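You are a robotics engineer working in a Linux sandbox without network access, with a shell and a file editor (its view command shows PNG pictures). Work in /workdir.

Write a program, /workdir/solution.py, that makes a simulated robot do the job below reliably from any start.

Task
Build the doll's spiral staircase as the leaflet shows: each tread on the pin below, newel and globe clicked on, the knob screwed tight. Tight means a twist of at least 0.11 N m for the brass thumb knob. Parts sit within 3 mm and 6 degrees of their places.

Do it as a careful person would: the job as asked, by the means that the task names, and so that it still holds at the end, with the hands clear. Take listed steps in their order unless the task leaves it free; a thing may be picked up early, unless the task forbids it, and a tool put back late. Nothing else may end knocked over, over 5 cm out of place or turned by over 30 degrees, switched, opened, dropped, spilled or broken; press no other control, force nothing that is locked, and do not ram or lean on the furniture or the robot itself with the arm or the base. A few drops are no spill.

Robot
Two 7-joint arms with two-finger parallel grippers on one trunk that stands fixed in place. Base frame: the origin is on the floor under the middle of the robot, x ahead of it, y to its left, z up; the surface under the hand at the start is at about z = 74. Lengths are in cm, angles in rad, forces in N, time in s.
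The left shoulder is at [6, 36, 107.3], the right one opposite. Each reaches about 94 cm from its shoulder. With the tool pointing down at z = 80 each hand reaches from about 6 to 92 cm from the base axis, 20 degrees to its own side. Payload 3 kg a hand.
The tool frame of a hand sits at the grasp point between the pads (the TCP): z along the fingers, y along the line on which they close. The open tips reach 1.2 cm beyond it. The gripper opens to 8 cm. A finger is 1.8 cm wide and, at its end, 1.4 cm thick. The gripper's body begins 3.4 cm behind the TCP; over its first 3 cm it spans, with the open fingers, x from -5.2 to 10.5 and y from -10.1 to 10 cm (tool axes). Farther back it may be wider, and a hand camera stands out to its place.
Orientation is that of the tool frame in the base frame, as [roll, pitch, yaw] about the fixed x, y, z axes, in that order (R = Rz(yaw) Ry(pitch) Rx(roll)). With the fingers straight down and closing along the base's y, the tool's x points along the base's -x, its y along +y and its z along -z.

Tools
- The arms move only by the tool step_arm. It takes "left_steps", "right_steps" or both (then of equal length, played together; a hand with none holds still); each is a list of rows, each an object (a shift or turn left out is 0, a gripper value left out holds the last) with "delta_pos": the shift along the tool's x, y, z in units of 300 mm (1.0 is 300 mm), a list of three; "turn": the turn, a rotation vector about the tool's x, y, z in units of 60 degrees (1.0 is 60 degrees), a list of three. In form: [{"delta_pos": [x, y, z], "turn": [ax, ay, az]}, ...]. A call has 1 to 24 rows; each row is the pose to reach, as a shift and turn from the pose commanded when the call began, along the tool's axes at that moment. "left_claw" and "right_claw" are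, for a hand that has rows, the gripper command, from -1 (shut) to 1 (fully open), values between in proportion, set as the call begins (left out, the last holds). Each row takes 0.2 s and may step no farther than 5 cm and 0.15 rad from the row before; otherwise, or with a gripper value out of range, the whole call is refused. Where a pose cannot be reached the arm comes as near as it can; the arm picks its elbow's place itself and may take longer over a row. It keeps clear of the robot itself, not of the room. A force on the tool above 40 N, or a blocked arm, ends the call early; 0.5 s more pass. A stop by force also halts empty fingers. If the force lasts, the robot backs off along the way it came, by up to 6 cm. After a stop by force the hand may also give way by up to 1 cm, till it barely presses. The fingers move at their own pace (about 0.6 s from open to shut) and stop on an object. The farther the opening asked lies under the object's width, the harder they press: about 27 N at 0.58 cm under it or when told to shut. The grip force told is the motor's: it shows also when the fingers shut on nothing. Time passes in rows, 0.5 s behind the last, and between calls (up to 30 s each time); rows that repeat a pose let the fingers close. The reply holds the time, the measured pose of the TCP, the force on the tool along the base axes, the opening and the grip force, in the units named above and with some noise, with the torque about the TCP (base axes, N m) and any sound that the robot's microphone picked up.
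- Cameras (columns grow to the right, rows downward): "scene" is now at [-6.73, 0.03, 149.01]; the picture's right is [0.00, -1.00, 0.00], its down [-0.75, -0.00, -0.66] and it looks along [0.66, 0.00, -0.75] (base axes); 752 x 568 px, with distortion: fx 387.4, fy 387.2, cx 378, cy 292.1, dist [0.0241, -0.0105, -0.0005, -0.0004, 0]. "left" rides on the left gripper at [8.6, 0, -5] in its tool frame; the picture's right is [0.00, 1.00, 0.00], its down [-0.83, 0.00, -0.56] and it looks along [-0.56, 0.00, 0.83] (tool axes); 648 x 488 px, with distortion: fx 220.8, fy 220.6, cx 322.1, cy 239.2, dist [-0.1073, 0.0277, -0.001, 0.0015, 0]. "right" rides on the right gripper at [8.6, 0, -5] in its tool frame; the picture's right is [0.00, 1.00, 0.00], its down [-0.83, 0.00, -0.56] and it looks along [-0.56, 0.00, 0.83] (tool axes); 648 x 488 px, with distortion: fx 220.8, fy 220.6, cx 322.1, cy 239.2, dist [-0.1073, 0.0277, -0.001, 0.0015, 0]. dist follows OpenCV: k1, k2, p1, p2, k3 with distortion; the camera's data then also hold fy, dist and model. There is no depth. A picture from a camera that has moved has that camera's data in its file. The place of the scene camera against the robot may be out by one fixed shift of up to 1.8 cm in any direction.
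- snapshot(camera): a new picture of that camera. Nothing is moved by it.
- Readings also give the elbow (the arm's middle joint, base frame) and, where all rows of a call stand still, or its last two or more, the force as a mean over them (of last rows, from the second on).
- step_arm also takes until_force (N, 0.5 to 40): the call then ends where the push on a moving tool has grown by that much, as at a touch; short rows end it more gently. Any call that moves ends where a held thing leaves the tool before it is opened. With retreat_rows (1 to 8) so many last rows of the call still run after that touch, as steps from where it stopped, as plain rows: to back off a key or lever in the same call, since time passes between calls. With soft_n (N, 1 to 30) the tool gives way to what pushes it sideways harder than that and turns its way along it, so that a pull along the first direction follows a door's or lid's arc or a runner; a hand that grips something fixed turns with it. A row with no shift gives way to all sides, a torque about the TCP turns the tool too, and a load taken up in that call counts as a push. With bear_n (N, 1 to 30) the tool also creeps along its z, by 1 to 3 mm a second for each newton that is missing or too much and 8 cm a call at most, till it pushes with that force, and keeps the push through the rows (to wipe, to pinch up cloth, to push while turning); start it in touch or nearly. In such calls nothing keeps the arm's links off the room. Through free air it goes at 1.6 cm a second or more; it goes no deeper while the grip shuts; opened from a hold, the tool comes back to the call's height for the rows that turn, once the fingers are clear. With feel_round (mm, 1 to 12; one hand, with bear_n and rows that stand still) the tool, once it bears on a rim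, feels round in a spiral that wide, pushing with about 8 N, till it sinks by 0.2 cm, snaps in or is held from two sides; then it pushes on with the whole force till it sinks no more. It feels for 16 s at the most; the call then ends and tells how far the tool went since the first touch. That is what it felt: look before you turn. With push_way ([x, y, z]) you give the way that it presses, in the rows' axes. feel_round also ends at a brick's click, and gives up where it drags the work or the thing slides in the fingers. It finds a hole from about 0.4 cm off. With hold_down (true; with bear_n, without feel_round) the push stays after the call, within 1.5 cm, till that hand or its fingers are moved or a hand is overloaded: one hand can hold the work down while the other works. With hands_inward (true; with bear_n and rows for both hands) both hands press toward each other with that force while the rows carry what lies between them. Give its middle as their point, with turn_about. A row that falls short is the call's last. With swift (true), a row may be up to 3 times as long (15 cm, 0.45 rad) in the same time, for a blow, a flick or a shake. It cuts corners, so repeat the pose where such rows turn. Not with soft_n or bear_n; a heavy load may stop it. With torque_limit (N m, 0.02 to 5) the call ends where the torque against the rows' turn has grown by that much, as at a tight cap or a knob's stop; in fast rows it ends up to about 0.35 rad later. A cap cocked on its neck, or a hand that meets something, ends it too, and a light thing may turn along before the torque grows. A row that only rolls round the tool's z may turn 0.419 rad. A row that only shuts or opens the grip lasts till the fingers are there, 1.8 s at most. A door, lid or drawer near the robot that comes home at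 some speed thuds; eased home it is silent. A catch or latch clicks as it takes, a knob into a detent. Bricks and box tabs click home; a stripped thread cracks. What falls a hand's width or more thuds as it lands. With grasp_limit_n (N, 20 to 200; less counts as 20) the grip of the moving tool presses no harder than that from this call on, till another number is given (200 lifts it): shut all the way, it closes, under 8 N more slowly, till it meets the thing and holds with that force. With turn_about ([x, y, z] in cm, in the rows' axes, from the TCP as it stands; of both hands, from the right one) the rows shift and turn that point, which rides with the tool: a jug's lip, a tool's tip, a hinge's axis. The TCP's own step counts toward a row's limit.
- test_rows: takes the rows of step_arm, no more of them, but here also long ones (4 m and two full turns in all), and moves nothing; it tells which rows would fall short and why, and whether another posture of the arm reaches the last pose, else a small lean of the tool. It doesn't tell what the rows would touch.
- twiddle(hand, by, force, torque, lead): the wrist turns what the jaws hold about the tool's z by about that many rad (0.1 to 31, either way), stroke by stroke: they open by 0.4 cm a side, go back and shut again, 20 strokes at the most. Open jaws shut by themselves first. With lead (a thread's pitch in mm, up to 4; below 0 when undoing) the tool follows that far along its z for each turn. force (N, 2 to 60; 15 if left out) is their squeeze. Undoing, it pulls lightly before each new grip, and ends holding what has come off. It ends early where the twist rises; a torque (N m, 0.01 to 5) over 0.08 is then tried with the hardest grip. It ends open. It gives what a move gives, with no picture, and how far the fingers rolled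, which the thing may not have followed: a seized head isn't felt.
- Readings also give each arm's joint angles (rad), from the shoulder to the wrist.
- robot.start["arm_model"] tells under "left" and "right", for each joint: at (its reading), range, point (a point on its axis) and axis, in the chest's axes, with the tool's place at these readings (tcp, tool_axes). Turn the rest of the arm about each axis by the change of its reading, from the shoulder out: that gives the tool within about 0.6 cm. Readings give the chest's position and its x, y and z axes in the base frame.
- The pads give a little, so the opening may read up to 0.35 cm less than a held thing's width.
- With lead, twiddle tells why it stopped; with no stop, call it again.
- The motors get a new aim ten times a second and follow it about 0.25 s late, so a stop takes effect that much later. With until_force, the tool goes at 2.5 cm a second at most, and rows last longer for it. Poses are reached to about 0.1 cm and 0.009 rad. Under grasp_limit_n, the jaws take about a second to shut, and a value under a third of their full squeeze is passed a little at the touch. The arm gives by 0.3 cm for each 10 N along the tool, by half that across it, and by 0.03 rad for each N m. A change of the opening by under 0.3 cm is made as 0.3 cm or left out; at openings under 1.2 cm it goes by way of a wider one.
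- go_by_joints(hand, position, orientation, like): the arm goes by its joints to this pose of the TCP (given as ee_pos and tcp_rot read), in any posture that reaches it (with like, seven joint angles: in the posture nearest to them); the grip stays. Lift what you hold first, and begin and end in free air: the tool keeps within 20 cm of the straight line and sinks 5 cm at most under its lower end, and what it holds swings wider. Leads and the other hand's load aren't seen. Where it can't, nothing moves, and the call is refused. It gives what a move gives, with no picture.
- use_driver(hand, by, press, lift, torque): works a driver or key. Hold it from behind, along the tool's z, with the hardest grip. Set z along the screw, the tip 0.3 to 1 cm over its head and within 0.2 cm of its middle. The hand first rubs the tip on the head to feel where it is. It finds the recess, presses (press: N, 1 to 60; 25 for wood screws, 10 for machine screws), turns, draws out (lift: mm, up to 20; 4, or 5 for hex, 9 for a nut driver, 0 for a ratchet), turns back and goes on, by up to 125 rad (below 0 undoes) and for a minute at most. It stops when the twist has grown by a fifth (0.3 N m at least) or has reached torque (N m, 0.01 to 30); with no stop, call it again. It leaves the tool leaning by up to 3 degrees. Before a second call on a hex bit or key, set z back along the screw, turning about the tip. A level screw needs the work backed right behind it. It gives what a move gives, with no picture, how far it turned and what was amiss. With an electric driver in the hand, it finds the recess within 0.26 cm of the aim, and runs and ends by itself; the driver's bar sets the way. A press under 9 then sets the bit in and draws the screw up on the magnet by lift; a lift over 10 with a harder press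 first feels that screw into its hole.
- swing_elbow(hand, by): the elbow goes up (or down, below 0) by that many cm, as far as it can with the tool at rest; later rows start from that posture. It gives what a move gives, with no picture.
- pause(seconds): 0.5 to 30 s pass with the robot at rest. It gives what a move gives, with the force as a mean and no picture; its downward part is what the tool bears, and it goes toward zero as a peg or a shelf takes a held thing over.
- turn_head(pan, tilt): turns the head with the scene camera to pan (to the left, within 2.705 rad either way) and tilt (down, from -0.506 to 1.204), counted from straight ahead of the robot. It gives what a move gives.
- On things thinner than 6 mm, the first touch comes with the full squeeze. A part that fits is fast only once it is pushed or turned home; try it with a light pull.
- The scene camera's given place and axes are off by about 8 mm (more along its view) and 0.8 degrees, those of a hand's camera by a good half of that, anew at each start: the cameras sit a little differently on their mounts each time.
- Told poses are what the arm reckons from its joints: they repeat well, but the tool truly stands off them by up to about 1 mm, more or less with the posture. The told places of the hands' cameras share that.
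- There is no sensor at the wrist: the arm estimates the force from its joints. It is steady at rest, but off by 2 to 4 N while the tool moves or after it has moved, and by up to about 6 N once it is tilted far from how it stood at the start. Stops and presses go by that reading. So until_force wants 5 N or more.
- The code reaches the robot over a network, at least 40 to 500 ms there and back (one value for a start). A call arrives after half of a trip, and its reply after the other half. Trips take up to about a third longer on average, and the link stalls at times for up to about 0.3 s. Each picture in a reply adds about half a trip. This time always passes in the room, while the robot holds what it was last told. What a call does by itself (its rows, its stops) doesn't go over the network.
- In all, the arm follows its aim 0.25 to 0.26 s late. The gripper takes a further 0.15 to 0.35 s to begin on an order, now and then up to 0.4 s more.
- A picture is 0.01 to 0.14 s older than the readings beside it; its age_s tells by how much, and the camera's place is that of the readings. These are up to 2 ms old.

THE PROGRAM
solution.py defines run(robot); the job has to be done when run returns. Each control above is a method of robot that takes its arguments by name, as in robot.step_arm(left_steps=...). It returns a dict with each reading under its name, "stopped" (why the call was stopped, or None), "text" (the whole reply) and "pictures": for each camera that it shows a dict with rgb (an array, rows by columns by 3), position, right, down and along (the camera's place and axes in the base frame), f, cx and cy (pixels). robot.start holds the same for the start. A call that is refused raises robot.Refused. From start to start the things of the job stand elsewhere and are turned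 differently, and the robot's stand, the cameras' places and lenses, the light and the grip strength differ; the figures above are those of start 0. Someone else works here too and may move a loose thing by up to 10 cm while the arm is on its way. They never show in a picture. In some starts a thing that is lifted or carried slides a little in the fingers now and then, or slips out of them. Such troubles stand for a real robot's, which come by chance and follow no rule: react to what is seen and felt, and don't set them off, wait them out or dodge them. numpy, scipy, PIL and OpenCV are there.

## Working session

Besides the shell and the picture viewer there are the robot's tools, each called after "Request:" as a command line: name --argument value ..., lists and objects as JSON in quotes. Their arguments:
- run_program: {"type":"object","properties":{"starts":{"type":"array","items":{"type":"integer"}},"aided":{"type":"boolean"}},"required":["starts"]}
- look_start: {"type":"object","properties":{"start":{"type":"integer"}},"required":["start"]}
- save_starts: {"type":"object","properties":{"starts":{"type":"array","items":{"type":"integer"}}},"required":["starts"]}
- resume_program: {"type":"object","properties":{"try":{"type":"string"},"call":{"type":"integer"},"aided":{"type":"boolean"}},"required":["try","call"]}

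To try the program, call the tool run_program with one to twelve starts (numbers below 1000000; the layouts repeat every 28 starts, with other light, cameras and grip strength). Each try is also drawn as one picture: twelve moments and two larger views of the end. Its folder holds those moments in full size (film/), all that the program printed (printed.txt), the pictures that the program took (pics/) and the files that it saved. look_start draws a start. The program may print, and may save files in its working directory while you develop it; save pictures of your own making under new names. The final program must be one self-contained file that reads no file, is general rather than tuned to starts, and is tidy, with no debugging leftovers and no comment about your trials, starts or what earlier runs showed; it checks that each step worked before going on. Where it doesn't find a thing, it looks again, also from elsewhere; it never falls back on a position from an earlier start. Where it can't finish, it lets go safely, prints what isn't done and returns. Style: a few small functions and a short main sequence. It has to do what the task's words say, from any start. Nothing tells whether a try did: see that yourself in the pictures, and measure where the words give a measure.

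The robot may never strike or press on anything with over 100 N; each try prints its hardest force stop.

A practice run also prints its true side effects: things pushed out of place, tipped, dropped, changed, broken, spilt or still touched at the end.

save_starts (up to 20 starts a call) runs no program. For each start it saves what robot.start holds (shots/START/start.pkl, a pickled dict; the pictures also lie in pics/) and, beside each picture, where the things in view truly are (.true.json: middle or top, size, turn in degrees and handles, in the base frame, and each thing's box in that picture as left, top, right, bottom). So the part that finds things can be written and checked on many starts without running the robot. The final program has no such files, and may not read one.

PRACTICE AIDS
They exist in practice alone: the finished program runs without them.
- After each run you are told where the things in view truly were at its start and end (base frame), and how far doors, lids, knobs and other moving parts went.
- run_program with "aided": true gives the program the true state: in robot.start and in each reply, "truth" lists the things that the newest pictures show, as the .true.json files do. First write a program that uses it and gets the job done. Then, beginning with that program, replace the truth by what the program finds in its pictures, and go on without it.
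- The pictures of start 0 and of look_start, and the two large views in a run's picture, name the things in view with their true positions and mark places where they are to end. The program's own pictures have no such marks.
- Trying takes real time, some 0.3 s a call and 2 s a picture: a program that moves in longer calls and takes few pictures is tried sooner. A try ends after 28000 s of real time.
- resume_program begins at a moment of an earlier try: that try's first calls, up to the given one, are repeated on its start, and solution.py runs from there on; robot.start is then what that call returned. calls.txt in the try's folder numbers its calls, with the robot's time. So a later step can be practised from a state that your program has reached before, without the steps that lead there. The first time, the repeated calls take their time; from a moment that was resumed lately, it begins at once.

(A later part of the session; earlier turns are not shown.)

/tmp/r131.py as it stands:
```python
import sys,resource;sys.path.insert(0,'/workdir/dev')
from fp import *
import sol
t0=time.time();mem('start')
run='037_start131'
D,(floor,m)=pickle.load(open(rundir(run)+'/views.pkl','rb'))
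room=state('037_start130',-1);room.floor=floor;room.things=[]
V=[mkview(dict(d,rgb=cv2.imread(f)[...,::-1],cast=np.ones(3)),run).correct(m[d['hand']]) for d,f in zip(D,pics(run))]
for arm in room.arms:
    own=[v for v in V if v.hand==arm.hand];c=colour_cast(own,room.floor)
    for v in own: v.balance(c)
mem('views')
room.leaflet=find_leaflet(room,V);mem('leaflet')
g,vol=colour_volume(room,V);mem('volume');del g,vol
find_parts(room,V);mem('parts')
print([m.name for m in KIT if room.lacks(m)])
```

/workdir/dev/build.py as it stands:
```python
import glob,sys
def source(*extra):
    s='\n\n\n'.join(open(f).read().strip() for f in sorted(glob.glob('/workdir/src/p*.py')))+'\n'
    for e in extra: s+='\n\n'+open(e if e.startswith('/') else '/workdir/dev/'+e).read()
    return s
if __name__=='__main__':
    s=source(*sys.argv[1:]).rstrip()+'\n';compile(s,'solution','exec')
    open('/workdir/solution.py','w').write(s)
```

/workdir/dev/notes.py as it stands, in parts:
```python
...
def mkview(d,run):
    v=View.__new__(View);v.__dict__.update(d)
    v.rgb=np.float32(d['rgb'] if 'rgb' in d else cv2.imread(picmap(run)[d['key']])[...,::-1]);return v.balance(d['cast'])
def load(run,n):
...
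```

```bash
cd /workdir; for s in 113 120 121 128 130 134 138; do echo "=== $s"; grep -n -B7 -A3 TROUBLE runs/037_start$s/printed.txt | cut -c1-200; done
```

```text
=== 113
151-[93] c486 refit tread at [61.08  1.97 89.27] [-1.8  1.6 60.4] d [-0.06 -0.03  0.08] [-1.8  1.6  0.3] q 0.44
152-STATE call 487 time 1003.6
153-PLAN c487 tread z14.4 left rail 30 score 2.66 from [59.8 16.8 75. ] lean 0 (0s)
154-   SWING 489 off [ 0.01  0.   -0.   -0.    0.01  0.01 -0.01] q2 0.38 dt 2.0
155-   SWING 490 off [ 0.01  0.   -0.01 -0.    0.    0.   -0.  ] q2 0.68 dt 1.9
156-[94] c492 refit tread at [59.84 16.87 74.97] [-0.   0.  40.2] d [0.02 0.04 0.  ] [-0.   0.  -0.2] q 0.61
157-[95] c494 refit tread at [59.84 16.87 74.98] [-0.   0.  40.2] d [-0.  0.  0.] [ 0.  0. -0.] q 0.27
158:   TROUBLE c494 the tread is not where it should be
159-the tread is not where it should be; looking again
160-STOCK c537 lacks [] kno[54.5, 26.0, 76.3] col[46.5, 28.5, 76.0] tre[62.1, 27.6, 78.7] lan[70.7, -27.9, 78.7] tre[62.1, -39.9, 77.9]L19
161-PLAN c537 tread z14.4 left rail 45 score 2.39 from [61.  24.3 75. ] lean 0 (0s)
=== 120
93-[51] c295 refit tread at [61.14 -3.03 81.41] [  2.2   0.6 -88.7] d [-0.02  0.04  0.13] [2.2 0.6 1.3] q 0.44
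94-STATE call 296 time 635.4
95-PLAN c296 tread z6.4 right rail 55 score 2.42 from [ 56.5 -45.7  74.3] lean 11 (1s)
96-[52] c301 refit tread at [ 56.61 -45.71  74.32] [10.7 -0.2 97.7] d [ 0.09 -0.02  0.02] [-0.1 -0.4 -0.2] q 0.58
97-[53] c303 refit tread at [ 56.6  -45.7   74.29] [10.9 -0.  97.7] d [-0.01  0.01 -0.03] [0.1 0.2 0. ] q 0.59
98-[54] c311 hold tread d [-0.1  -0.28 -0.34] [ 2.5 -0.1  0. ] q 0.54 w [3.97, 0.86, 20.88, 0.8, 1.2, -58.0] g 0.32
99-[55] c311 look_at_guide rod at [61.13 -3.04 98.67] [-0.   0.   0.1] d [-0.   -0.05 -0.  ] [-0.  0.  0.] q 0.72
100:   TROUBLE c311 the tread sits too far askew in the fingers
101-the tread sits too far askew in the fingers; looking again
102-   SWING 315 off [ 0.    0.   -0.   -0.01  0.    0.    0.  ] q2 0.96 dt 2.4
103-[56] c317 hold tread d [ 0.03 -0.03 -0.  ] [0.3 0.4 0.2] q 0.71 w [-16.69, 17.72, 0.63, -0.2, 0.4, 45.3] g 0.32
=== 121
78-[48] c247 hold tread d [ 0.02 -0.01 -0.04] [-0.  -0.1  0.1] q 0.34 w [0.75, -0.03, 1.62, -0.1, 0.1, -150.1] g 0.35
79-[49] c253 refit tread at [56.26 -8.06 78.06] [   2.1    0.8 -149.9] d [0.03 0.04 0.03] [2.1 0.8 0.1] q 0.43
80-STATE call 254 time 539.4
81-PLAN c254 tread z3.2 left rail 55 score 2.40 from [48.8 27.3 75. ] lean 0 (2s)
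82-[50] c259 refit tread at [48.7  27.26 75.02] [  0.3   0.1 -74.9] d [-0.11 -0.02  0.02] [0.3 0.1 0. ] q 0.58
83-[51] c261 refit tread at [48.7  27.25 74.99] [  0.2   0.1 -74.9] d [ 0.   -0.01 -0.03] [-0.1 -0.  -0. ] q 0.58
84-   STOP 262 step_arm stopped in row 6 (left h
85:   TROUBLE c262 the fingers met something on the way to the tread
86-the fingers met something on the way to the tread; looking again
87-STOCK c304 lacks [] kno[39.9, -17.1, 76.3] col[34.1, 1.2, 76.0] tre[58.5, 11.4, 78.7] tre[48.7, -29.6, 78.7] tre[39.8, -2.1, 78.7] tre[48.7, -39.9, 78.7] tre[38.9, 24.1, 78.7] lan[59.0, -42.0, 78.8
88-PLAN c304 tread z3.2 right rail 55 score 2.34 from [ 35. -30.  75.] lean 0 (1s)
=== 128
22-STATE call 103 time 204.7
23-PLAN c103 globe z6.3 left waist 0 score 2.10 from [44.6 -5.3 75. ] lean 0 (0s)
24-   SWING 108 off [-0.02  0.    0.03 -0.   -0.02  0.    0.02] q2 0.36 dt 2.4
25-   SWING 109 off [-0.04  0.01  0.04 -0.   -0.03  0.    0.02] q2 0.37 dt 2.4
26-   SWING 110 off [-0.05  0.01  0.05 -0.   -0.04  0.    0.03] q2 0.37 dt 2.4
27-   SWING 111 off [-0.04  0.01  0.04 -0.   -0.03  0.01  0.01] q2 0.38 dt 2.4
28-[12] c118 refit globe at [44.66 -5.35 75.  ] [ 0.   0.  -0.5] d [-0.01  0.   -0.  ] [ 0.  0. -0.] q 0.01
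29:   TROUBLE c118 the globe is not where it should be
30-[13] c118 refit globe at [44.67 -5.35 75.01] [-0.   0.  -0.5] d [0. 0. 0.] [0. 0. 0.] q 0.02
31-the globe is not where it should be; looking again
32-   SWING 134 off [ 0.01 -0.   -0.01  0.    0.01 -0.   -0.  ] q2 0.49 dt 2.4
=== 130
193-[111] c526 hold tread d [-0.02  0.09  0.11] [-0.9 -0.5 -0. ] q 0.52 w [0.61, -0.09, 23.36, 0.8, 0.7, 119.3] g 0.3
194-   STOP 528 step_arm stopped in row 8 (left h
195-[112] c529 hold tread d [ 0.06 -0.05 -0.03] [ 0.4  0.6 -0.1] q 0.53 w [0.98, -0.21, 22.31, -0.3, 0.1, 120.2] g 0.3
196-[113] c531 hold tread d [-0.07  0.04  0.07] [-0.1  0.   0. ] q 0.55 w [0.94, -0.14, 23.32, -0.3, 0.4, 120.0] g 0.3
197-   STOP 533 step_arm stopped in row 12 (left 
198-[114] c534 hold tread d [ 0.04 -0.04 -0.04] [ 0.2 -0.   0.2] q 0.52 w [0.95, 0.1, 21.33, -0.3, 0.2, 119.5] g 0.3
199-[115] c536 hold tread d [-0.02  0.09  0.06] [-0.8 -0.3 -0.1] q 0.51 w [0.84, 0.0, 22.54, 0.3, 0.6, 118.6] g 0.3
200:   TROUBLE c536 the tread does not go down into its place
201-the tread does not go down into its place; looking again
202-   SWING 540 off [ 0. -0.  0.  0. -0. -0.  0.] q2 0.55 dt 2.1
203-   SWING 541 off [-0.01  0.    0.01 -0.   -0.    0.    0.  ] q2 0.67 dt 2.1
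=== 134
62-[36] c213 refit tread at [56.65 24.96 75.  ] [  0.1   0.1 142. ] d [-0.04  0.14 -0.03] [ 0.1  0.1 -0.2] q 0.59
63-[37] c215 refit tread at [56.65 24.96 74.95] [  0.1   0.1 141.9] d [ 0.    0.   -0.05] [ 0.   0.1 -0.1] q 0.59
64-   SWING 220 off [ 0.01 -0.   -0.01  0.   -0.   -0.    0.01] q2 0.11 dt 2.1
65-   SWING 221 off [ 0.01  0.   -0.01 -0.    0.01  0.01 -0.  ] q2 0.16 dt 2.0
66-   SWING 222 off [-0.01 -0.    0.01  0.   -0.    0.01  0.01] q2 0.18 dt 2.5
67-[38] c226 hold tread d [-0.   -0.23 -0.24] [2.3 0.  0.9] q 0.52 w [3.25, -2.34, 20.79, 2.0, -0.1, -118.8] g 0.3
68-[39] c226 look_at_guide rod at [71.11  7.04 98.62] [ 0.  -0.   0.1] d [-0.05 -0.02 -0.01] [ 0. -0.  0.] q 0.70
69:   TROUBLE c226 the tread sits too far askew in the fingers
70-the tread sits too far askew in the fingers; looking again
71-   SWING 229 off [ 0.02 -0.   -0.02  0.01  0.02 -0.01 -0.02] q2 0.52 dt 2.7
72-   SWING 230 off [ 0.03 -0.01 -0.03  0.    0.02  0.   -0.01] q2 0.60 dt 2.3
--
137-[82] c442 hold tread d [-0.07 -0.07 -0.04] [0.  0.1 0.8] q 0.44 w [0.79, 0.17, 11.21, 0.0, 0.7, 2.3] g 0.35
138-   STOP 444 step_arm stopped in row 10 (left 
139-[83] c445 hold tread d [ 0.16  0.13 -0.03] [-0.2 -0.1 -1.3] q 0.44 w [0.77, 0.16, 10.02, -0.3, 1.1, -2.0] g 0.35
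140-[84] c447 hold tread d [-0.2  -0.14  0.03] [ 0.2 -0.2  1.5] q 0.42 w [0.81, 0.19, 10.99, 0.4, -0.0, -2.9] g 0.35
141-   STOP 449 step_arm stopped in row 10 (left 
142-[85] c450 hold tread d [ 0.26  0.22 -0.09] [-0.5 -0.4 -2.1] q 0.45 w [0.77, 0.15, 10.23, -0.7, 1.8, 4.4] g 0.35
143-[86] c452 hold tread d [-0.28 -0.21  0.03] [ 0.4 -0.2  2. ] q 0.44 w [0.83, 0.18, 11.07, 0.3, 0.1, 3.5] g 0.35
144:   TROUBLE c452 the tread does not go down into its place
145-the tread does not go down into its place; looking again
146-   SWING 457 off [ 0.    0.    0.01 -0.01  0.07  0.01 -0.06] q2 1.01 dt 3.5
147-[87] c459 hold tread d [ 0.03  0.01 -0.  ] [-0.1  0.1 -0.3] q 0.69 w [-18.34, -25.41, 0.55, 0.1, 0.1, 0.2] g 0.35
=== 138
30-   SWING 118 off [-0.01 -0.    0.01  0.   -0.01  0.    0.  ] q2 0.81 dt 2.2
31-   SWING 119 off [-0.02  0.    0.02  0.   -0.02  0.    0.01] q2 0.81 dt 2.3
32-   SWING 120 off [-0.01  0.    0.02  0.   -0.02 -0.    0.01] q2 0.81 dt 2.2
33-   SWING 121 off [-0.03  0.01  0.05  0.   -0.04  0.    0.03] q2 0.82 dt 2.3
34-   SWING 127 off [-0.01  0.    0.01  0.   -0.01 -0.    0.01] q2 0.80 dt 2.0
35-   SWING 128 off [-0. -0. -0. -0. -0.  0.  0.] q2 0.82 dt 2.0
36-[12] c130 refit globe at [ 62.34 -10.23  75.03] [-0.   0.  -5.6] d [-0.03  0.01  0.04] [-0.  0.  0.] q 0.20
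37:   TROUBLE c130 the globe is not where it should be
38-[13] c130 refit globe at [ 62.37 -10.24  74.99] [-0.   0.  -5.6] d [0. 0. 0.] [0. 0. 0.] q 0.01
39-the globe is not where it should be; looking again
40-STOCK c176 lacks [] glo[55.8, -13.8, 75.9] col[50.6, 13.1, 76.0] tre[57.9, -27.5, 78.7] kno[69.4, 17.6, 76.3] tre[45.8, -17.7, 78.7] tre[44.8, -28.4, 78.7] tre[69.5, -17.3, 78.7] tre[56.3, -38.0, 7
```

```bash
cd /workdir; sed -n 160,215p runs/037_start130/printed.txt | cut -c1-170; echo ======; sed -n 108,160p runs/037_start134/printed.txt | cut -c1-170
```

```text
[90] c465 hold tread d [ 0.15  0.   -0.18] [-0. -0. -0.] q 0.34 w [0.87, 0.1, 14.56, -0.0, -0.2, 89.5] g 0.36
[91] c471 refit tread at [71.12 -8.16 90.97] [-2.3  0.2 90.7] d [-0.02 -0.07  0.06] [-2.3  0.2  1.1] q 0.42
STATE call 472 time 972.9
PLAN c472 tread z16.0 left rail 30 score 2.47 from [65.1 20.9 75. ] lean 0 (0s)
   SWING 473 off [-0.  0.  0. -0.  0. -0.  0.] q2 0.28 dt 2.6
   SWING 474 off [ 0.03 -0.   -0.04  0.    0.01 -0.   -0.01] q2 0.30 dt 2.5
[92] c477 refit tread at [65.18 20.82 75.04] [-0.1 -0.2 69.6] d [ 0.09 -0.04  0.03] [-0.1 -0.2  0.1] q 0.55
[93] c479 refit tread at [65.18 20.85 75.04] [ 0.1 -0.2 69.5] d [-0.01  0.03 -0.  ] [ 0.3 -0.  -0.1] q 0.53
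[94] c485 hold tread d [-0.02 -0.31 -0.39] [ 3.6  0.6 -0.1] q 0.49 w [-2.43, -1.0, 21.03, -2.2, -2.1, 121.5] g 0.3
[95] c485 look_at_guide rod at [71.07 -8.13 98.65] [-0.  -0.  -0.4] d [-0.01  0.04 -0.  ] [-0. -0. -0.] q 0.07
   STOP 488 step_arm stopped in row 9 (left h
[96] c489 hold tread d [ 0.06 -0.07 -0.16] [ 0.5 -0.4 -0.4] q 0.52 w [0.84, -0.02, 22.33, 0.2, -0.7, 120.2] g 0.3
[97] c491 hold tread d [-0.03  0.03  0.07] [-0.  0.  0.] q 0.51 w [0.88, 0.03, 23.44, 0.2, -0.6, 120.2] g 0.3
   STOP 493 step_arm stopped in row 13 (left 
[98] c494 hold tread d [-0.06 -0.09 -0.15] [ 0.8 -0.4  0.3] q 0.53 w [0.92, 0.05, 21.39, -0.2, -0.9, 119.4] g 0.3
[99] c496 hold tread d [-0.04  0.13  0.11] [-1.3 -0.3 -0.4] q 0.52 w [0.83, 0.08, 22.42, 0.8, 0.1, 119.0] g 0.3
   STOP 498 step_arm stopped in row 8 (left h
[100] c499 hold tread d [ 0.05 -0.08 -0.09] [0.7 0.3 0.2] q 0.53 w [0.79, -0.03, 22.33, -0.6, -0.4, 119.6] g 0.3
[101] c501 hold tread d [-0.04  0.02  0.09] [-0.   0.1  0. ] q 0.53 w [0.79, -0.0, 23.42, -0.6, -0.3, 119.5] g 0.3
   STOP 503 step_arm stopped in row 8 (left h
[102] c504 hold tread d [ 0.04 -0.05 -0.12] [ 0.3 -0.   0.1] q 0.52 w [0.81, -0.04, 22.33, -0.3, -0.1, 120.1] g 0.3
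[103] c506 hold tread d [-0.03  0.06  0.12] [-0.5 -0.1 -0. ] q 0.53 w [0.71, 0.02, 23.37, 0.1, 0.2, 120.0] g 0.3
   STOP 508 step_arm stopped in row 8 (left h
[104] c509 hold tread d [ 0.03 -0.07 -0.12] [0.7 0.2 0.1] q 0.53 w [1.01, -0.13, 22.31, -0.4, -0.7, 119.6] g 0.3
[105] c511 hold tread d [0.03 0.05 0.14] [-0.5  1.3  0.2] q 0.53 w [0.85, -0.12, 23.37, -1.1, 0.6, 119.3] g 0.3
   STOP 513 step_arm stopped in row 13 (left 
[106] c514 hold tread d [-0.03 -0.08 -0.15] [ 0.6 -1.7 -0.3] q 0.49 w [0.94, 0.06, 21.39, 0.9, -1.3, 119.9] g 0.3
[107] c516 hold tread d [-0.08  0.1   0.13] [-0.1 -0.   0.1] q 0.51 w [0.87, 0.12, 22.41, 0.9, -1.2, 119.7] g 0.3
   STOP 518 step_arm stopped in row 10 (left 
[108] c519 hold tread d [ 0.09 -0.08 -0.12] [-0.   0.3 -0.1] q 0.51 w [0.79, 0.04, 22.3, -0.4, -0.2, 119.7] g 0.3
[109] c521 hold tread d [-0.04  0.07  0.08] [-0.1 -0.   0. ] q 0.53 w [0.71, 0.13, 23.28, 0.1, 0.3, 119.6] g 0.3
   STOP 523 step_arm stopped in row 8 (left h
[110] c524 hold tread d [ 0.07 -0.06 -0.1 ] [ 0.1  0.2 -0.1] q 0.52 w [0.65, -0.12, 22.32, -0.1, 0.2, 119.8] g 0.3
[111] c526 hold tread d [-0.02  0.09  0.11] [-0.9 -0.5 -0. ] q 0.52 w [0.61, -0.09, 23.36, 0.8, 0.7, 119.3] g 0.3
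   STOP 528 step_arm stopped in row 8 (left h
[112] c529 hold tread d [ 0.06 -0.05 -0.03] [ 0.4  0.6 -0.1] q 0.53 w [0.98, -0.21, 22.31, -0.3, 0.1, 120.2] g 0.3
[113] c531 hold tread d [-0.07  0.04  0.07] [-0.1  0.   0. ] q 0.55 w [0.94, -0.14, 23.32, -0.3, 0.4, 120.0] g 0.3
   STOP 533 step_arm stopped in row 12 (left 
[114] c534 hold tread d [ 0.04 -0.04 -0.04] [ 0.2 -0.   0.2] q 0.52 w [0.95, 0.1, 21.33, -0.3, 0.2, 119.5] g 0.3
[115] c536 hold tread d [-0.02  0.09  0.06] [-0.8 -0.3 -0.1] q 0.51 w [0.84, 0.0, 22.54, 0.3, 0.6, 118.6] g 0.3
   TROUBLE c536 the tread does not go down into its place
the tread does not go down into its place; looking again
   SWING 540 off [ 0. -0.  0.  0. -0. -0.  0.] q2 0.55 dt 2.1
   SWING 541 off [-0.01  0.    0.01 -0.   -0.    0.    0.  ] q2 0.67 dt 2.1
[116] c543 hold tread d [-0.05 -0.07 -0.03] [ 0.4 -0.1  0.4] q 0.64 w [-2.94, 22.46, 0.63, -0.4, 0.4, -0.3] g 0.3
   STOP 544 step_arm stopped in row 16 (left 
[117] c549 refit tread at [67.36 14.3  75.02] [-0.2  0.  -0.1] d [-0.01 -0.07  0.02] [-0.2  0.  -0.1] q 0.60
STOCK c589 lacks [] kno[55.1, -18.4, 76.3] col[55.8, 28.3, 76.0] tre[70.5, 15.8, 78.7] lan[74.9, -37.7, 78.7]
PLAN c589 tread z16.0 left rail 30 score 2.49 from [67.4 14.4 75. ] lean 0 (0s)
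[118] c594 refit tread at [67.3  14.55 75.04] [-0.1  0.3  0.1] d [-0.08  0.17  0.04] [-0.1  0.3  0.1] q 0.52
[119] c596 refit tread at [67.32 14.54 75.06] [-0.2  0.3  0.1] d [ 0.02 -0.01  0.02] [-0.1 -0.  -0. ] q 0.49
   SWING 601 off [-0.04  0.    0.05  0.   -0.02 -0.01  0.01] q2 0.38 dt 2.2
   SWING 602 off [-0.03  0.01  0.04 -0.   -0.02  0.01  0.01] q2 0.44 dt 2.3
   SWING 603 off [ 0. -0. -0.  0.  0. -0.  0.] q2 0.51 dt 2.3
[120] c605 hold tread d [ 0.46  0.03 -0.06] [ 0.5 -0.4 -2.8] q 0.53 w [-2.55, -0.87, 21.02, -1.0, -0.5, 122.4] g 0.36
[121] c605 look_at_guide rod at [71.15 -8.19 98.65] [ 0. -0. -0.] d [-0.07 -0.05 -0.  ] [ 0. -0. -0.] q 0.65
======
[64] c377 refit tread at [54.94 -5.17 74.98] [ 0.2 -0.1 69.7] d [-0.    0.01 -0.03] [-0.   0.1 -0.1] q 0.63
   SWING 382 off [-0.   -0.   -0.   -0.    0.01  0.   -0.01] q2 0.38 dt 3.9
   REFUSED 382 go_by_joints it found no way there; nothing moved
   SWING 384 off [ 0.02 -0.01 -0.03  0.    0.02  0.   -0.01] q2 0.66 dt 2.4
   SWING 385 off [-0.03  0.    0.07  0.01 -0.05 -0.02  0.01] q2 0.91 dt 2.4
[65] c389 hold tread d [0.07 0.22 0.12] [ 0.8 -1.  -2. ] q 0.55 w [3.11, 2.57, 20.84, 1.4, 1.3, -28.3] g 0.35
[66] c389 look_at_guide rod at [71.22  7.17 98.62] [ 0.  -0.   0.1] d [ 0.01  0.19 -0.  ] [ 0. -0. -0.] q 0.66
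[67] c393 hold tread d [ 0.04  0.01 -0.  ] [ 0.  0. -0.] q 0.53 w [0.78, 0.17, 20.44, -0.0, -0.0, -30.0] g 0.35
[68] c397 hold tread d [ 0.08  0.06 -0.03] [-0.2  0.1 -0.8] q 0.36 w [0.79, 0.18, 7.95, -0.1, 0.8, -29.4] g 0.35
[69] c403 refit tread at [71.19  7.21 84.45] [  0.9   2.2 -29.4] d [-0.02  0.04  0.07] [0.9 2.2 0.5] q 0.46
STATE call 404 time 786.6
PLAN c404 tread z9.6 left rail 55 score 2.41 from [72.1 35.8 75. ] lean 0 (1s)
[70] c407 refit tread at [72.04 35.91 74.96] [ -0.1  -0.2 -10.5] d [-0.04  0.11 -0.01] [-0.1 -0.2 -0.1] q 0.56
[71] c409 refit tread at [72.04 35.93 74.95] [ -0.1  -0.3 -10.4] d [ 0.01  0.01 -0.01] [ 0.  -0.1  0.1] q 0.57
   SWING 414 off [ 0.01 -0.   -0.02 -0.    0.01  0.01 -0.01] q2 0.64 dt 1.4
[72] c417 hold tread d [0.13 0.21 0.09] [ 0.9 -0.5 -1.6] q 0.51 w [1.55, 3.35, 20.83, 0.1, 0.9, 1.8] g 0.35
[73] c417 look_at_guide rod at [71.28  7.19 98.63] [-0.  -0.   0.1] d [ 0.07  0.21 -0.  ] [-0. -0. -0.] q 0.71
[74] c421 hold tread d [ 0.11  0.1  -0.02] [-0.2  0.  -0.9] q 0.45 w [0.79, 0.14, 20.57, -0.3, 0.8, 0.2] g 0.35
   STOP 424 step_arm stopped in row 11 (left 
[75] c425 hold tread d [ 0.24  0.25 -0.05] [-0.6 -0.  -2.4] q 0.44 w [0.73, 0.14, 10.05, -0.9, 2.2, 1.0] g 0.35
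[76] c427 hold tread d [-0.25 -0.19  0.03] [ 0.2 -0.2  1.8] q 0.40 w [0.76, 0.15, 11.01, -0.1, 0.8, 0.7] g 0.35
   STOP 429 step_arm stopped in row 10 (left 
[77] c430 hold tread d [ 0.31  0.25 -0.05] [-0.2  0.  -2.2] q 0.45 w [0.73, 0.13, 10.09, -0.7, 1.5, 1.2] g 0.35
[78] c432 hold tread d [-0.13 -0.08  0.02] [ 0.1 -0.2  0.7] q 0.43 w [0.75, 0.12, 11.21, -0.3, 1.1, 0.9] g 0.35
   STOP 434 step_arm stopped in row 10 (left 
[79] c435 hold tread d [ 0.14  0.12 -0.07] [-0.3 -0.2 -1.1] q 0.43 w [0.74, 0.16, 10.0, -0.2, 1.1, -0.6] g 0.35
[80] c437 hold tread d [-0.13 -0.11  0.01] [0.1 0.  1. ] q 0.39 w [0.8, 0.16, 10.98, 0.2, 0.4, -1.2] g 0.35
   STOP 439 step_arm stopped in row 10 (left 
[81] c440 hold tread d [0.17 0.14 0.01] [-0.  -0.2 -1.5] q 0.47 w [0.73, 0.11, 10.11, -0.3, 1.2, 2.7] g 0.35
[82] c442 hold tread d [-0.07 -0.07 -0.04] [0.  0.1 0.8] q 0.44 w [0.79, 0.17, 11.21, 0.0, 0.7, 2.3] g 0.35
   STOP 444 step_arm stopped in row 10 (left 
[83] c445 hold tread d [ 0.16  0.13 -0.03] [-0.2 -0.1 -1.3] q 0.44 w [0.77, 0.16, 10.02, -0.3, 1.1, -2.0] g 0.35
[84] c447 hold tread d [-0.2  -0.14  0.03] [ 0.2 -0.2  1.5] q 0.42 w [0.81, 0.19, 10.99, 0.4, -0.0, -2.9] g 0.35
   STOP 449 step_arm stopped in row 10 (left 
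[85] c450 hold tread d [ 0.26  0.22 -0.09] [-0.5 -0.4 -2.1] q 0.45 w [0.77, 0.15, 10.23, -0.7, 1.8, 4.4] g 0.35
[86] c452 hold tread d [-0.28 -0.21  0.03] [ 0.4 -0.2  2. ] q 0.44 w [0.83, 0.18, 11.07, 0.3, 0.1, 3.5] g 0.35
   TROUBLE c452 the tread does not go down into its place
the tread does not go down into its place; looking again
   SWING 457 off [ 0.    0.    0.01 -0.01  0.07  0.01 -0.06] q2 1.01 dt 3.5
[87] c459 hold tread d [ 0.03  0.01 -0.  ] [-0.1  0.1 -0.3] q 0.69 w [-18.34, -25.41, 0.55, 0.1, 0.1, 0.2] g 0.35
   STOP 460 step_arm stopped in row 16 (left 
[88] c465 refit tread at [ 51.96 -18.62  74.97] [-0.2 -0.1  0.3] d [ 0.08 -0.11 -0.01] [-0.2 -0.1  0.3] q 0.57
   SWING 472 off [-0.03  0.01  0.03 -0.   -0.01 -0.    0.01] q2 0.24 dt 2.1
   SWING 473 off [-0.01 -0.    0.    0.    0.   -0.   -0.  ] q2 0.33 dt 2.2
STOCK c513 lacks [] kno[57.6, 12.8, 76.2] col[65.2, 30.6, 76.0] tre[55.1, -17.2, 78.8] tre[73.4, 27.2, 78.7] tre[65.5, 38.3, 78.7] tre[54.6, 39.9, 78.7] tre[74.1, -11.6, 
PLAN c513 tread z9.6 left rail 65 score 1.88 from [54.1 36.5 75. ] lean 0 (2s)
[89] c518 refit tread at [53.96 36.54 74.96] [ 0.3  0.  56. ] d [-0.16  0.02 -0.01] [0.3 0.  0.1] q 0.65
[90] c520 refit tread at [53.96 36.53 74.95] [ 0.3  0.1 56. ] d [ 0.   -0.   -0.01] [ 0.1  0.  -0. ] q 0.63
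[91] c528 hold tread d [0.08 0.18 0.19] [ 1.  -0.4 -1.6] q 0.56 w [1.58, 3.34, 20.76, 0.1, 1.2, 1.6] g 0.35
[92] c528 look_at_guide rod at [71.25  7.16 98.62] [-0.  0.  0.] d [-0.07  0.13 -0.01] [-0.  0. -0.] q 0.69
[93] c532 hold tread d [ 0.24 -0.   -0.08] [ 0.2  0.8 -0.1] q 0.54 w [0.76, 0.09, 20.67, -0.8, -0.2, 0.4] g 0.35
[94] c536 hold tread d [0.05 0.22 0.04] [-0.4 -0.7 -1.6] q 0.42 w [0.66, 0.09, 9.5, 0.3, 1.6, 0.8] g 0.35
[95] c542 refit tread at [71.19  7.19 86.03] [ 0.1  2.1 -0.2] d [-0.06  0.03  0.05] [ 0.1  2.1 -0.2] q 0.45
```

```bash
cd /workdir; python dev/build.py devhooks.py main.py; cat dev/sol.py | head -5; sed -i "s/v.rgb=np.float32(d\['rgb'\] if 'rgb' in d else cv2.imread(picmap(run)\[d\['key'\]\])\[...,::-1\])/v.rgb=np.ascontiguousarray(d['rgb'] if 'rgb' in d else cv2.imread(picmap(run)[d['key']])[...,::-1])/" dev/notes.py; OMP_NUM_THREADS=1 python /tmp/r131.py
```

```text
from build import source
open('/tmp/_sol_src.py','w').write(source())
exec(compile(source(),'/tmp/_sol_src.py','exec'))
import pickle,json,time,glob,sys
from mont import mont
start maxrss MB 124 now 98 0
views maxrss MB 201 now 201 0
leaflet maxrss MB 226 now 200 3
volume maxrss MB 334 now 334 5
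parts maxrss MB 336 now 203 54
[]
```

```bash
cd /workdir; cat src/p4_models.py src/p8_plan.py
```

```text
# ---------------------------------------------------------------- the parts

# Mean and spread of log(red / green) and log(blue / green) under white light.
COLOURS = {"wood": ((0.28, -0.53), (0.09, 0.14)), "white": ((0.02, -0.09), (0.08, 0.10)),
           "mahogany": ((0.45, -0.22), (0.18, 0.22)), "clay": ((0.47, -0.36), (0.13, 0.16)),
           "leaf": ((-0.32, -0.50), (0.14, 0.22)), "brass": ((0.27, -1.15), (0.14, 0.40)),
           "yellow": ((0.17, -0.80), (0.09, 0.20)), "shade": ((0.10, -0.20), (0.35, 0.50)),
           "bore": ((0.35, -1.00), (0.40, 0.70))}
HOLES = ("shade", "bore")

RISE, STEP_TURN, HOLE_RADIUS, RAIL_RADIUS = 1.6, 30.0, 5.6, 6.94


def lathe(profile, colour, at=(0, 0, 0)):
    """A convex turned piece from its (radius, height) profile."""
    rings = [polar(radius, np.arange(0, 360, 12 if radius > 0.3 else 36), z) for radius, z in profile]
    return np.concatenate(rings) + at, colour


def ball(radius, z, colour):
    angles = np.radians(np.linspace(-85, 85, 11))
    return lathe(zip(radius * np.cos(angles), z + radius * np.sin(angles)), colour)


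def board(corners, colour="wood"):
    return np.array([(x, y, z) for x, y in corners for z in (0.0, 0.5)]), colour


def rail_height(degrees):
    return 5.75 + RISE * degrees / STEP_TURN


def railing(balusters, joints, height):
    """Balusters and the straight lengths of a handrail, by their angles about the hub."""
    pieces = [lathe([(0.17, 0.5), (0.17, height(a) - 0.15)], "white", polar(RAIL_RADIUS, a)) for a in balusters]
    for ends in zip(joints, joints[1:]):
        pieces.append((np.array([polar(RAIL_RADIUS + r, a, height(a) + z) for a in ends
                                 for r in (-0.15, 0.15) for z in (-0.17, 0.17)]), "mahogany"))
    return pieces


def hub_and_hole():
    return [lathe([(0.23, 0.5)], "shade", (HOLE_RADIUS, 0, 0)),
            lathe([(0.93, 0), (0.93, RISE)], "white"), lathe([(0.37, RISE)], "shade")]


def thinned(points, spacing):
    return points[np.unique(np.floor(points / spacing), axis=0, return_index=True)[1]]


def filled(corners):
    """Points all over a convex piece."""
    corners = thinned(corners, 0.25)
    shares = np.linspace(0, 1, int(np.ptp(corners, axis=0).max() / 0.4) + 2)[:, None, None, None]
    return thinned(np.r_[corners, (shares * corners + (1 - shares) * corners[:, None]).reshape(-1, 3)], 0.55)


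class Model:
    """A part as convex pieces, the lower first, with the origin in the middle of its foot."""

    def __init__(self, name, pieces):
        self.name, self.pieces = name, pieces
        self.points = np.concatenate([corners for corners, _ in pieces])
        self.cloud = np.concatenate([filled(corners) for corners, _ in pieces])
        self.middle = (self.points.min(0) + self.points.max(0)) / 2
        self.round = np.linalg.norm(self.middle[:2]) < 0.1
        # Points that tell the part from afar, by their colour: its thick, low pieces, or a stair's board and rail.
        telling = [(filled(corners), colour) for corners, colour in pieces
                   if (np.ptp(corners[:, 0]) > 0.95 and corners[:, 2].min() < 5.5 if self.round
                       else colour in ("wood", "mahogany"))]
        self.bulk = {colour: thinned(np.concatenate([points for points, own in telling if own == colour]), 0.7)
                     for _, colour in telling}


BOSS = polar(HOLE_RADIUS, STEP_TURN)
TREAD = Model("tread", [
    board([(0.88, -0.14), (4.9, -0.71), (6.3, -0.68), (6.32, 1.0), (5.75, 2.9), (5.12, 3.84), (0.74, 0.57)]),
    board([(6.0, 0.96), (7.07, 1.08), (6.39, 3.27), (5.4, 2.6)]),
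    *hub_and_hole(),
    lathe([(0.29, 0.5), (0.29, 1.35)], "white", BOSS), lathe([(0.29, 1.35), (0.44, RISE)], "white", BOSS),
    lathe([(0.16, RISE), (0.16, 2.3), (0.06, 2.45)], "brass", BOSS),
    *railing((11, 18, 25), (1.3, 15, 28.7), rail_height)])
LANDING = Model("landing", [
    board([(0.88, -0.14), (4.9, -0.71), (6.3, -0.68), (6.32, 1.0), (5.75, 2.9), (2.55, 6.03), (0.36, 0.86)]),
    board([(6.0, 0.96), (7.07, 1.08), (6.65, 2.6), (5.15, 4.95), (3.82, 6.04), (3.3, 5.0)]),
    *hub_and_hole(),
    *railing(range(11, 54, 7), (1.3, 15, 30, 45, 58.7), lambda a: rail_height(min(a, 30)))])
NEWEL = Model("newel", [
    lathe([(0.7, 0), (0.72, 1.25), (0.55, 1.65)], "white"),
    lathe([(0.49, 1.65), (0.61, 3.0), (0.61, 4.6), (0.42, 5.6)], "white"),
    lathe([(0.42, 5.6), (0.66, 5.9), (0.68, 6.3)], "white"),
    lathe([(0.22, 6.3), (0.22, 6.8), (0.13, 7.0)], "brass")])
GLOBE = Model("globe", [
    lathe([(0.29, 0)], "bore"),
    lathe([(0.5, 0), (0.77, 0.36), (0.85, 0.79), (0.81, 1.24), (0.54, 1.64), (0.1, 1.82)], "yellow")])
TOPIARY = Model("topiary", [
    lathe([(0.99, 0), (1.19, 1.82)], "clay"), ball(1.18, 3.96, "leaf")])
COLLAR = Model("collar", [
    lathe([(0.86, 0), (0.88, 0.25), (0.64, 1.0)], "mahogany"),
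    lathe([(0.64, 1.0), (0.88, 1.85), (0.88, 2.0)], "mahogany"), lathe([(0.38, 2.0)], "shade")])
KNOB = Model("knob", [
    lathe([(0.33, 0)], "bore"),
    lathe([(0.4, 0), (1.2, 0.27), (1.2, 1.38), (0.87, 1.75), (0.3, 2.08)], "brass"),
    lathe([(0.26, 2.08), (0.13, 2.57)], "brass")])
SMALL = (GLOBE, COLLAR, KNOB)

# The base, in the frame of the floor's middle.
ROD_FOOT, NEWEL_FOOT, RING_FOOT = (0.8, 0, 0), (-7.72, 2.6, 0), (7.0, 7.8, 0)
ROD_LENGTH = 22.25
ROD = Model("rod", [lathe([(0.35, 0), (0.35, ROD_LENGTH)], "brass")])
PIN = Model("pin", [lathe([(0.24, 0), (0.24, 0.77), (0.1, 0.92)], "brass")])
RING = Model("ring", [lathe([(1.48, 0), (1.48, 0.37)], "brass")])
# The dark pads of the fully open gripper, in the tool's frame.
PADS = Model("pads", [(np.array(list(itertools.product((-0.86, 0.86), sides, (-0.635, 0.855)))), "shade")
                      for sides in ((-4.91, -4.01), (4.01, 4.91))])


def rod_tip(length):
    """The top of the rod, as far as it is bare."""
    shank = lathe([(0.35, -length), (0.35, -0.95)], "brass")
    return Model("rod", [shank, lathe([(0.26, -0.95), (0.26, 0)], "brass")])




# ---------------------------------------------------------------- choosing a grasp

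LOOK_HEIGHT = 7.0
SPINS = np.array([about("z", angle) for angle in range(0, 360, 10)])
CLICKING, FASTENED = (NEWEL, GLOBE), (NEWEL, GLOBE, KNOB)
# Scores of a grasp: about the gap round the hand in cm, and up to 1 more for reach to spare.
FAIR, SCANT, AMPLE = 0.9, 1.2, 2.1


class Grasp:
    """Where the tool sits on a part, how wide the part is there, and how unwelcome that hold is."""

    def __init__(self, kind, site, tilt, back, width, cost):
        self.pose = site @ tool((0, 0, 0), 0, tilt) @ shift(z=-back)
        self.kind, self.tilt, self.width, self.cost = kind, tilt, width, cost
        self.opening = width + 1.7


def rail_site(degrees):
    return about("z", degrees) @ shift(RAIL_RADIUS - 0.05, 0, rail_height(min(degrees, 30)) - 0.1)


def rail_grasps(degrees):
    return [Grasp("rail", rail_site(degrees) @ about("z", facing), tilt, 0.0, 0.36, abs(tilt - 35) / 150)
            for facing in (-90, 90) for tilt in (-55, -45, -30, -15, 0, 15, 30, 45, 55, 65)]


def hub_grasps(degrees):
    square = [Grasp("hub", about("z", degrees + facing) @ shift(z=1.1), tilt, 0.6, 1.84, 0.8)
              for facing in (0, 180) for tilt in range(-60, 61, 20)]
    return square + [Grasp("hub", about("z", degrees + facing) @ shift(z=1.4), tilt, 0.6, 1.84, 1.2 + abs(tilt) / 200)
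                     for facing in range(30, 360, 30) if facing != 180 for tilt in (-25, 0, 25, 45)]


def fallen_grasps(angles, spots):
    """Grasps for a stair that has fallen over: along its railing, at spots of its board, or on its hub from below."""
    rail = [Grasp("railing", rail_site(angle) @ about("z", facing), tilt, 0.0, 0.36, 0.9 + min(abs(tilt), 90) / 120)
            for angle in angles for facing in (-90, 90) for tilt in (-120, -90, -60, -45, 45, 55, 65, 72, 80, 90, 120)]
    bars = [Grasp("railing", pose(polar(RAIL_RADIUS, angle, 3.8)) @ about("z", angle + facing), tilt, 0.0, 0.36, 1.8)
            for angle in (13, angles[-1] - 3) for facing in (-90, 90)
            for tilt in (-135, -110, -90, -70, 70, 90, 110, 135)]
    board = [Grasp("board", shift(*spot, 0.25) @ about("x", side), tilt, 0.75, 0.5, 1.6)
             for spot in spots for side in (-90, 90) for tilt in range(0, 360, 30)]
    hub = [Grasp("hub", shift(z=0.8) @ about("z", np.mean(angles) + facing), tilt, 0.5, 1.84, 1.6)
           for facing in (0, 180) for tilt in range(80, 290, 25)]
    return rail + bars + board + hub


def waist_grasps(width, *holds, tilts=range(-90, 91, 15)):
    """Grasps across a turned part; each hold is a height on its axis and how far short of that the tool stays."""
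    return [Grasp("waist", shift(z=height), tilt, back, width, min(abs(tilt) / 50, 0.6 + abs(tilt) / 150) + back / 2)
            for tilt in tilts for height, back in holds]


GRASPS = {TREAD: rail_grasps(22.5) + hub_grasps(15) + fallen_grasps((8, 22), [(2.9, 1.5), (2.9, 0.3), (5.4, 0.2)]),
          LANDING: rail_grasps(22.5) + rail_grasps(37.5) + hub_grasps(30)
          + fallen_grasps((8, 22, 30, 38, 52), [(3.1, 1.8), (2.7, 4.4), (5.4, 0.2)]),
          TOPIARY: waist_grasps(2.36, (2.9, 0), (2.9, 0.7)),
          NEWEL: waist_grasps(1.22, (4.1, 0), (4.1, 0.8), tilts=range(-30, 31, 15))
          + waist_grasps(1.22, (4.3, 0.85), tilts=(-90, -75, 75, 90)),
          GLOBE: waist_grasps(1.74, (0.95, 0.5), (0.95, 0.8)) + waist_grasps(1.74, (0.35, 0.95), tilts=(-67, -60, 75)),
          COLLAR: waist_grasps(1.76, (1.0, 0.5), (1.0, 0.8), (1.5, 0.4)),
          KNOB: waist_grasps(2.42, (0.85, 0.55), (1.15, 0.78)) + waist_grasps(2.42, (0.85, 0.5), tilts=(-120, 120))
          + [Grasp("waist", shift(z=2.0), tilt, 0.05, 2.42, 1.2) for tilt in (-25, 35, 42)]}
GRASPS = {model: sorted(grasps, key=lambda grasp: grasp.cost) for model, grasps in GRASPS.items()}


def all_grasps(room, thing):
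    """A part's grasps; a small one can also be plucked from straight above, off centre, however it lies."""
    if thing.model in SMALL and thing not in room.known:
        points = thing.model.points
        centre = pose(points.mean(0), thing.pose[:3, :3].T @ room.floor[:3, :3])
        sites = [centre @ about("z", angle) for angle in range(0, 360, 15)]
        widths = [np.ptp(points @ site[:3, 1]) for site in sites]
        room.known[thing] = [Grasp("top", site @ shift(aside), 0, 0.6, width, 1.6 + abs(aside) / 3)
                             for aside in (0, -0.45, 0.45) for site, width in zip(sites, widths)
                             if width < 1.17 * min(widths)]
    return GRASPS[thing.model] + room.known.get(thing, [])


def backed(at, distance):
    """A tool's pose drawn between up and back, the way that open fingers slide off a part."""
    return moved(at, distance * unit(UP - at[2, 1] * at[:3, 1] - 0.5 * at[:3, 2]))


def ease(room, arm, thing, grasp, at, rise=0.0):
    """How roomy a grasp is on a part at a pose, and that pose, turned as suits best if the part is round.

    The hand must also be free while it lifts the part by `rise`.
    """
    others = room.among(other for other in room.things if other is not thing)
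    key = (arm, grasp, at.tobytes(), rise, *others.things)
    if key in room.known:
        return room.known[key]
    options = at @ SPINS[:len(SPINS) if thing.model.round else 1]
    options = options[room.ground_gaps(options @ grasp.pose, grasp.opening) > 0.35]
    if not len(options):
        return room.known.setdefault(key, (-np.inf, at))
    tools = options @ grasp.pose
    stages = [backed(t, height) for height in (0, 3, LOOK_HEIGHT) for t in tools]
    stages += [moved(t, height * UP) for height in np.arange(rise, 2, -4) for t in tools]
    margins = others.margins(arm, stages, grasp.opening, Thing(thing.model, at))
    margins = np.reshape(margins, (2, -1, len(options)))
    # A hand that draws back from a place need not get all the way up.
    margins[1, 2] += 2 * (rise > 0)
    gap, spare = margins.min(1)
    score = np.minimum(gap, 1.5) + np.minimum(spare, 6) / 6 + 0.05 * np.minimum(gap, 3) + 0.01 * np.minimum(spare, 15)
    score -= 0.04 * max(-arm.side * at[1, 3] - 13, 0)
    score[(gap < 0.35) | (spare < 0.5)] = -np.inf
    return room.known.setdefault(key, (score.max(), options[score.argmax()]))


class Plan:
    """One arm taking one part from its start to a target."""

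    def __init__(self, score, arm, thing, grasp, start, place, target):
        self.score, self.arm, self.thing, self.grasp = score, arm, thing, grasp
        self.start, self.place, self.target = start, place, target


def score_of(plan):
    return plan.score if plan else -np.inf


class Place:
    """Where on the floor a part is to go, the pin, ring or rod that guides it there, and the grasps that suit."""

    def __init__(self, room, model, seat, guide, grasps):
        self.room, self.model, self.seat, self.guide, self.grasps = room, model, seat, guide, grasps
        self.rise = carry(guide.pose, guide.model.points)[:, 2].max() - seat[2, 3] if guide else 0.0

    @property
    def pose(self):
        return self.room.floor @ self.seat

    def loose(self):
        """The parts that could go here."""
        return [thing for thing in self.room.things if thing.model is self.model and not thing.placed]

    def is_filled(self):
        """Whether a part sits here; a loose one that only has to rest here then counts as placed."""
        for thing in self.room.things:
            distance, angle = apart(thing.pose, self.pose)
            seated = distance < 0.45 and (lean(thing.pose) if self.model.round else angle) < 5
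            if thing.model is self.model and (thing.placed if self.model in FASTENED else seated):
                thing.placed = True
                return True
        return False

    def on_the_way(self):
        """Rough poses of a part that was lost on its way down into this place."""
        return [self.pose @ shift(z=height) @ about("z", angle) for height in np.arange(0, self.rise, 0.8)
                for angle in ((0,) if self.model.round else (0, -12, 12))]

    def plan(self, things):
        """The roomiest way to bring one of some like parts here, if there is any."""
        best = None
        for grasp, arm in itertools.product(self.grasps, self.room.arms):
            if best and best.score > 2.5 - grasp.cost:
                break
            for thing in things:
                at_start, start = ease(self.room, arm, thing, grasp, thing.pose, self.room.threaded(thing.pose))
                if 0.9 * at_start + 0.28 - grasp.cost > score_of(best):
                    at_target, target = ease(self.room, arm, things[0], grasp, self.pose, self.rise + 1)
                    score = 0.8 * min(at_start, at_target) + 0.1 * (at_start + at_target) - grasp.cost
                    score -= 0.4 * self.room.setbacks.count((arm, grasp))
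                    if score > score_of(best):
                        best = Plan(score, arm, thing, grasp, start, self, target)
        return best


def open_spots(room, model, count):
    """Some well-spaced spots on the mat with room for a part, the emptiest first."""
    spots = carry(room.floor, [(x, y, MAT_HEIGHT - FLOOR_HEIGHT) for x in (-15.5, -11, -6, 0)
                               for y in range(-30, 31, 3) if x < -15 or abs(y) > 17])
    loads = [arm.load for arm in room.arms]
    taken = np.concatenate([room.fixtures(), room.pegs] + [thing.cloud for thing in room.things if thing not in loads])
    space = cKDTree(taken[:, :2]).query(spots[:, :2])[0]
    chosen = []
    for index in np.argsort(-np.minimum(space, 13) + 0.03 * np.abs(spots[:, 1] - room.floor[1, 3])):
        spaced = all(np.linalg.norm(spots[index] - spot) > 10 for spot in chosen)
        if spaced and space[index] > (3.5 if model.round else 5.5):
            chosen.append(spots[index])
    return chosen[:count]


def mat_poses(room, model, count, rest=None):
    """Poses for a part at some open spots, turned every way; upright, unless another rest is given."""
    rest = shift(*-model.middle[:2]) if rest is None else rest
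    angles = range(0, 360, 360 if model.round and lean(rest) < 1 else 45)
    return [pose(spot) @ about("z", angle) @ rest for spot in open_spots(room, model, count) for angle in angles]


def plan_to(room, things, at):
    """A way to bring one of some like parts to a pose on the mat."""
    return Place(room, things[0].model, inverse(room.floor) @ at, None, all_grasps(room, things[0])).plan(things)


def plan_stopover(room, things, onward, poses):
    """A way to set one of some like parts down on the mat, at one of some poses that `onward` scores well."""
    if all(best_grasp(room, thing, thing.pose, all_grasps(room, thing), ample=-1.4)[1] is None for thing in things):
        return None
    best, ranked = None, sorted([(onward(Thing(things[0].model, at)), at) for at in poses], key=lambda spot: -spot[0])
    for rank, (score, at) in enumerate(ranked):
        if score <= score_of(best) or best and rank >= 8:
            break
        plan = plan_to(room, things, at)
        if plan:
            plan.score = min(plan.score + 0.5, score)
            best = max(best, plan, key=score_of)
    return best


def plan_way(room, things, place):
    """The best way to bring one of some like parts to a place: directly, or by a stopover on the mat."""
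    direct = place.plan(things)
    if score_of(direct) > FAIR:
        return direct
    stopover = plan_stopover(room, things, lambda stood: score_of(place.plan([stood])), mat_poses(room, place.model, 4))
    return stopover if score_of(stopover) > score_of(direct) + 0.3 else direct


def best_grasp(room, thing, at, grasps, rise=0.0, ample=2.5):
    """The score of the roomiest grasp on a part at a pose, or of an ample one, and the tool's pose for it."""
    best = -1.5, None
    for grasp, arm in itertools.product(grasps, room.arms):
        if best[0] < min(ample, 2.5 - grasp.cost):
            score, turned = ease(room, arm, thing, grasp, at, rise)
            best = (score - grasp.cost, turned @ grasp.pose) if score - grasp.cost > best[0] else best
    return best


def access(room, thing):
    """How roomy it will be to pick a part up once the staircase stands, up to a score that is ample."""
    grasps, ample = [grasp for grasp in GRASPS[thing.model] if grasp.cost < 0.9], AMPLE - 0.5 * thing.model.round
    return min(best_grasp(room.among(room.finished), thing, thing.pose, grasps, 0, ample)[0], ample)


def hand_gap(hands, thing):
    """How far a part is from a hand on its way down to some poses."""
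    stages = [backed(hand, height) for hand in hands for height in (0, 3, LOOK_HEIGHT)]
    return box_gaps(stages, BODY + finger_boxes(4), thing.cloud).min(initial=3)


def plan_aside(room, thing, hands=()):
    """A way to move a part to a spot where it will be easy to get at, and clear of some poses of a hand."""
    def roomy(stood):
        return access(room, stood) if hand_gap(hands, stood) > 2 and access(room, stood) > SCANT + 0.2 else -np.inf

    return plan_stopover(room, [thing], roomy, mat_poses(room, thing.model, 6))


def plan_clearing(room, place):
    """A way to move aside a loose part that badly hampers the hand, at a place or at the part that goes there."""
    bare = room.among(thing for thing in room.things if thing.placed)
    for thing in place.loose():
        direct = Place(bare, place.model, place.seat, place.guide, place.grasps).plan([thing])
        ends = [(thing, place.pose, [direct.grasp] if direct else place.grasps, place.rise + 1),
                (thing, thing.pose, [direct.grasp] if direct else all_grasps(room, thing))]
        ideal = [best_grasp(bare, *end) for end in ends]
        cramped = [hand for end, (score, hand) in zip(ends, ideal)
                   if best_grasp(room, *end, ample=SCANT)[0] < min(score - 0.4, SCANT)]
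        others = [other for other in room.things if not other.placed and other is not thing]
        for other in sorted(others, key=lambda other: hand_gap(cramped, other)):
            if hand_gap(cramped, other) < 1.5:
                plan = plan_aside(room, other, [hand for _, hand in ideal if hand is not None])
                if plan:
                    return plan
    return None


def plan_roll(room, thing, place):
    """A way to stand a fallen part up anyhow, or else to lay it at an open spot from which it can go on."""
    def onward(laid):
        plans = [plan_to(room, [laid], at) for at in standing[:8]]
        return max(map(score_of, plans + [place.model is model and place.plan([laid])]))

    # The hand cannot turn the knob all the way up, but from a slant it rights itself.
    model = thing.model
    standing = mat_poses(room, model, 3, resting(model, about("y", 35)) if model is KNOB else None)
    on_its_side = [rest for rest in rests(model) if 60 < lean(rest) < 110 and rest[2, 3] < 1.5]
    lying = [at for rest in on_its_side + [resting(model, thing.pose)] for at in mat_poses(room, model, 2, rest)]
    return plan_stopover(room, [thing], lambda stood: AMPLE, standing) or plan_stopover(room, [thing], onward, lying)


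def plan_rescue(room, place):
    """A way to move aside a stair that has fallen, or a part that is needed late and would be shut in by then."""
    for thing in room.things:
        if thing.placed or room.threaded(thing.pose):
            continue
        in_the_way = np.linalg.norm((thing.cloud - room.on_floor(ROD_FOOT)[:3, 3])[:, :2], axis=1).min() < 8
        fallen = not thing.model.round and (lean(thing.pose) > 60 or in_the_way)
        late = thing.model in (LANDING, COLLAR, KNOB) and thing.model is not place.model
        if fallen or late and access(room, thing) < SCANT:
            aside = plan_aside(room, thing) or fallen and plan_roll(room, thing, place)
            if score_of(aside) > (-np.inf if fallen else max(access(room, thing), -1) + 0.6):
                return aside
    return None


def choose(room, place):
    """The next move toward filling a place; of like parts, those that will be hard to get at go first."""
    loose = place.loose()
    if not loose:
        raise Trouble(f"no loose {place.model.name} is in sight")
    room.known.clear()
    threaded = [thing for thing in loose if room.threaded(thing.pose)]
    plan = threaded and plan_way(room, threaded, place) or plan_rescue(room, place)
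    if plan:
        return plan
    for low, high in ((-np.inf, SCANT), (SCANT, AMPLE), (AMPLE, np.inf)):
        things = [thing for thing in loose if low <= access(room, thing) < high]
        if things and score_of(plan) < FAIR:
            plan = max(plan, plan_way(room, things, place), key=score_of)
    if score_of(plan) < FAIR:
        plan = plan_clearing(room, place) or plan
    for thing in loose:
        if not plan and lean(thing.pose) > 20:
            plan = plan_roll(room, thing, place)
    if not plan:
        raise Trouble(f"the fingers cannot get at the {place.model.name}")
    return plan
```

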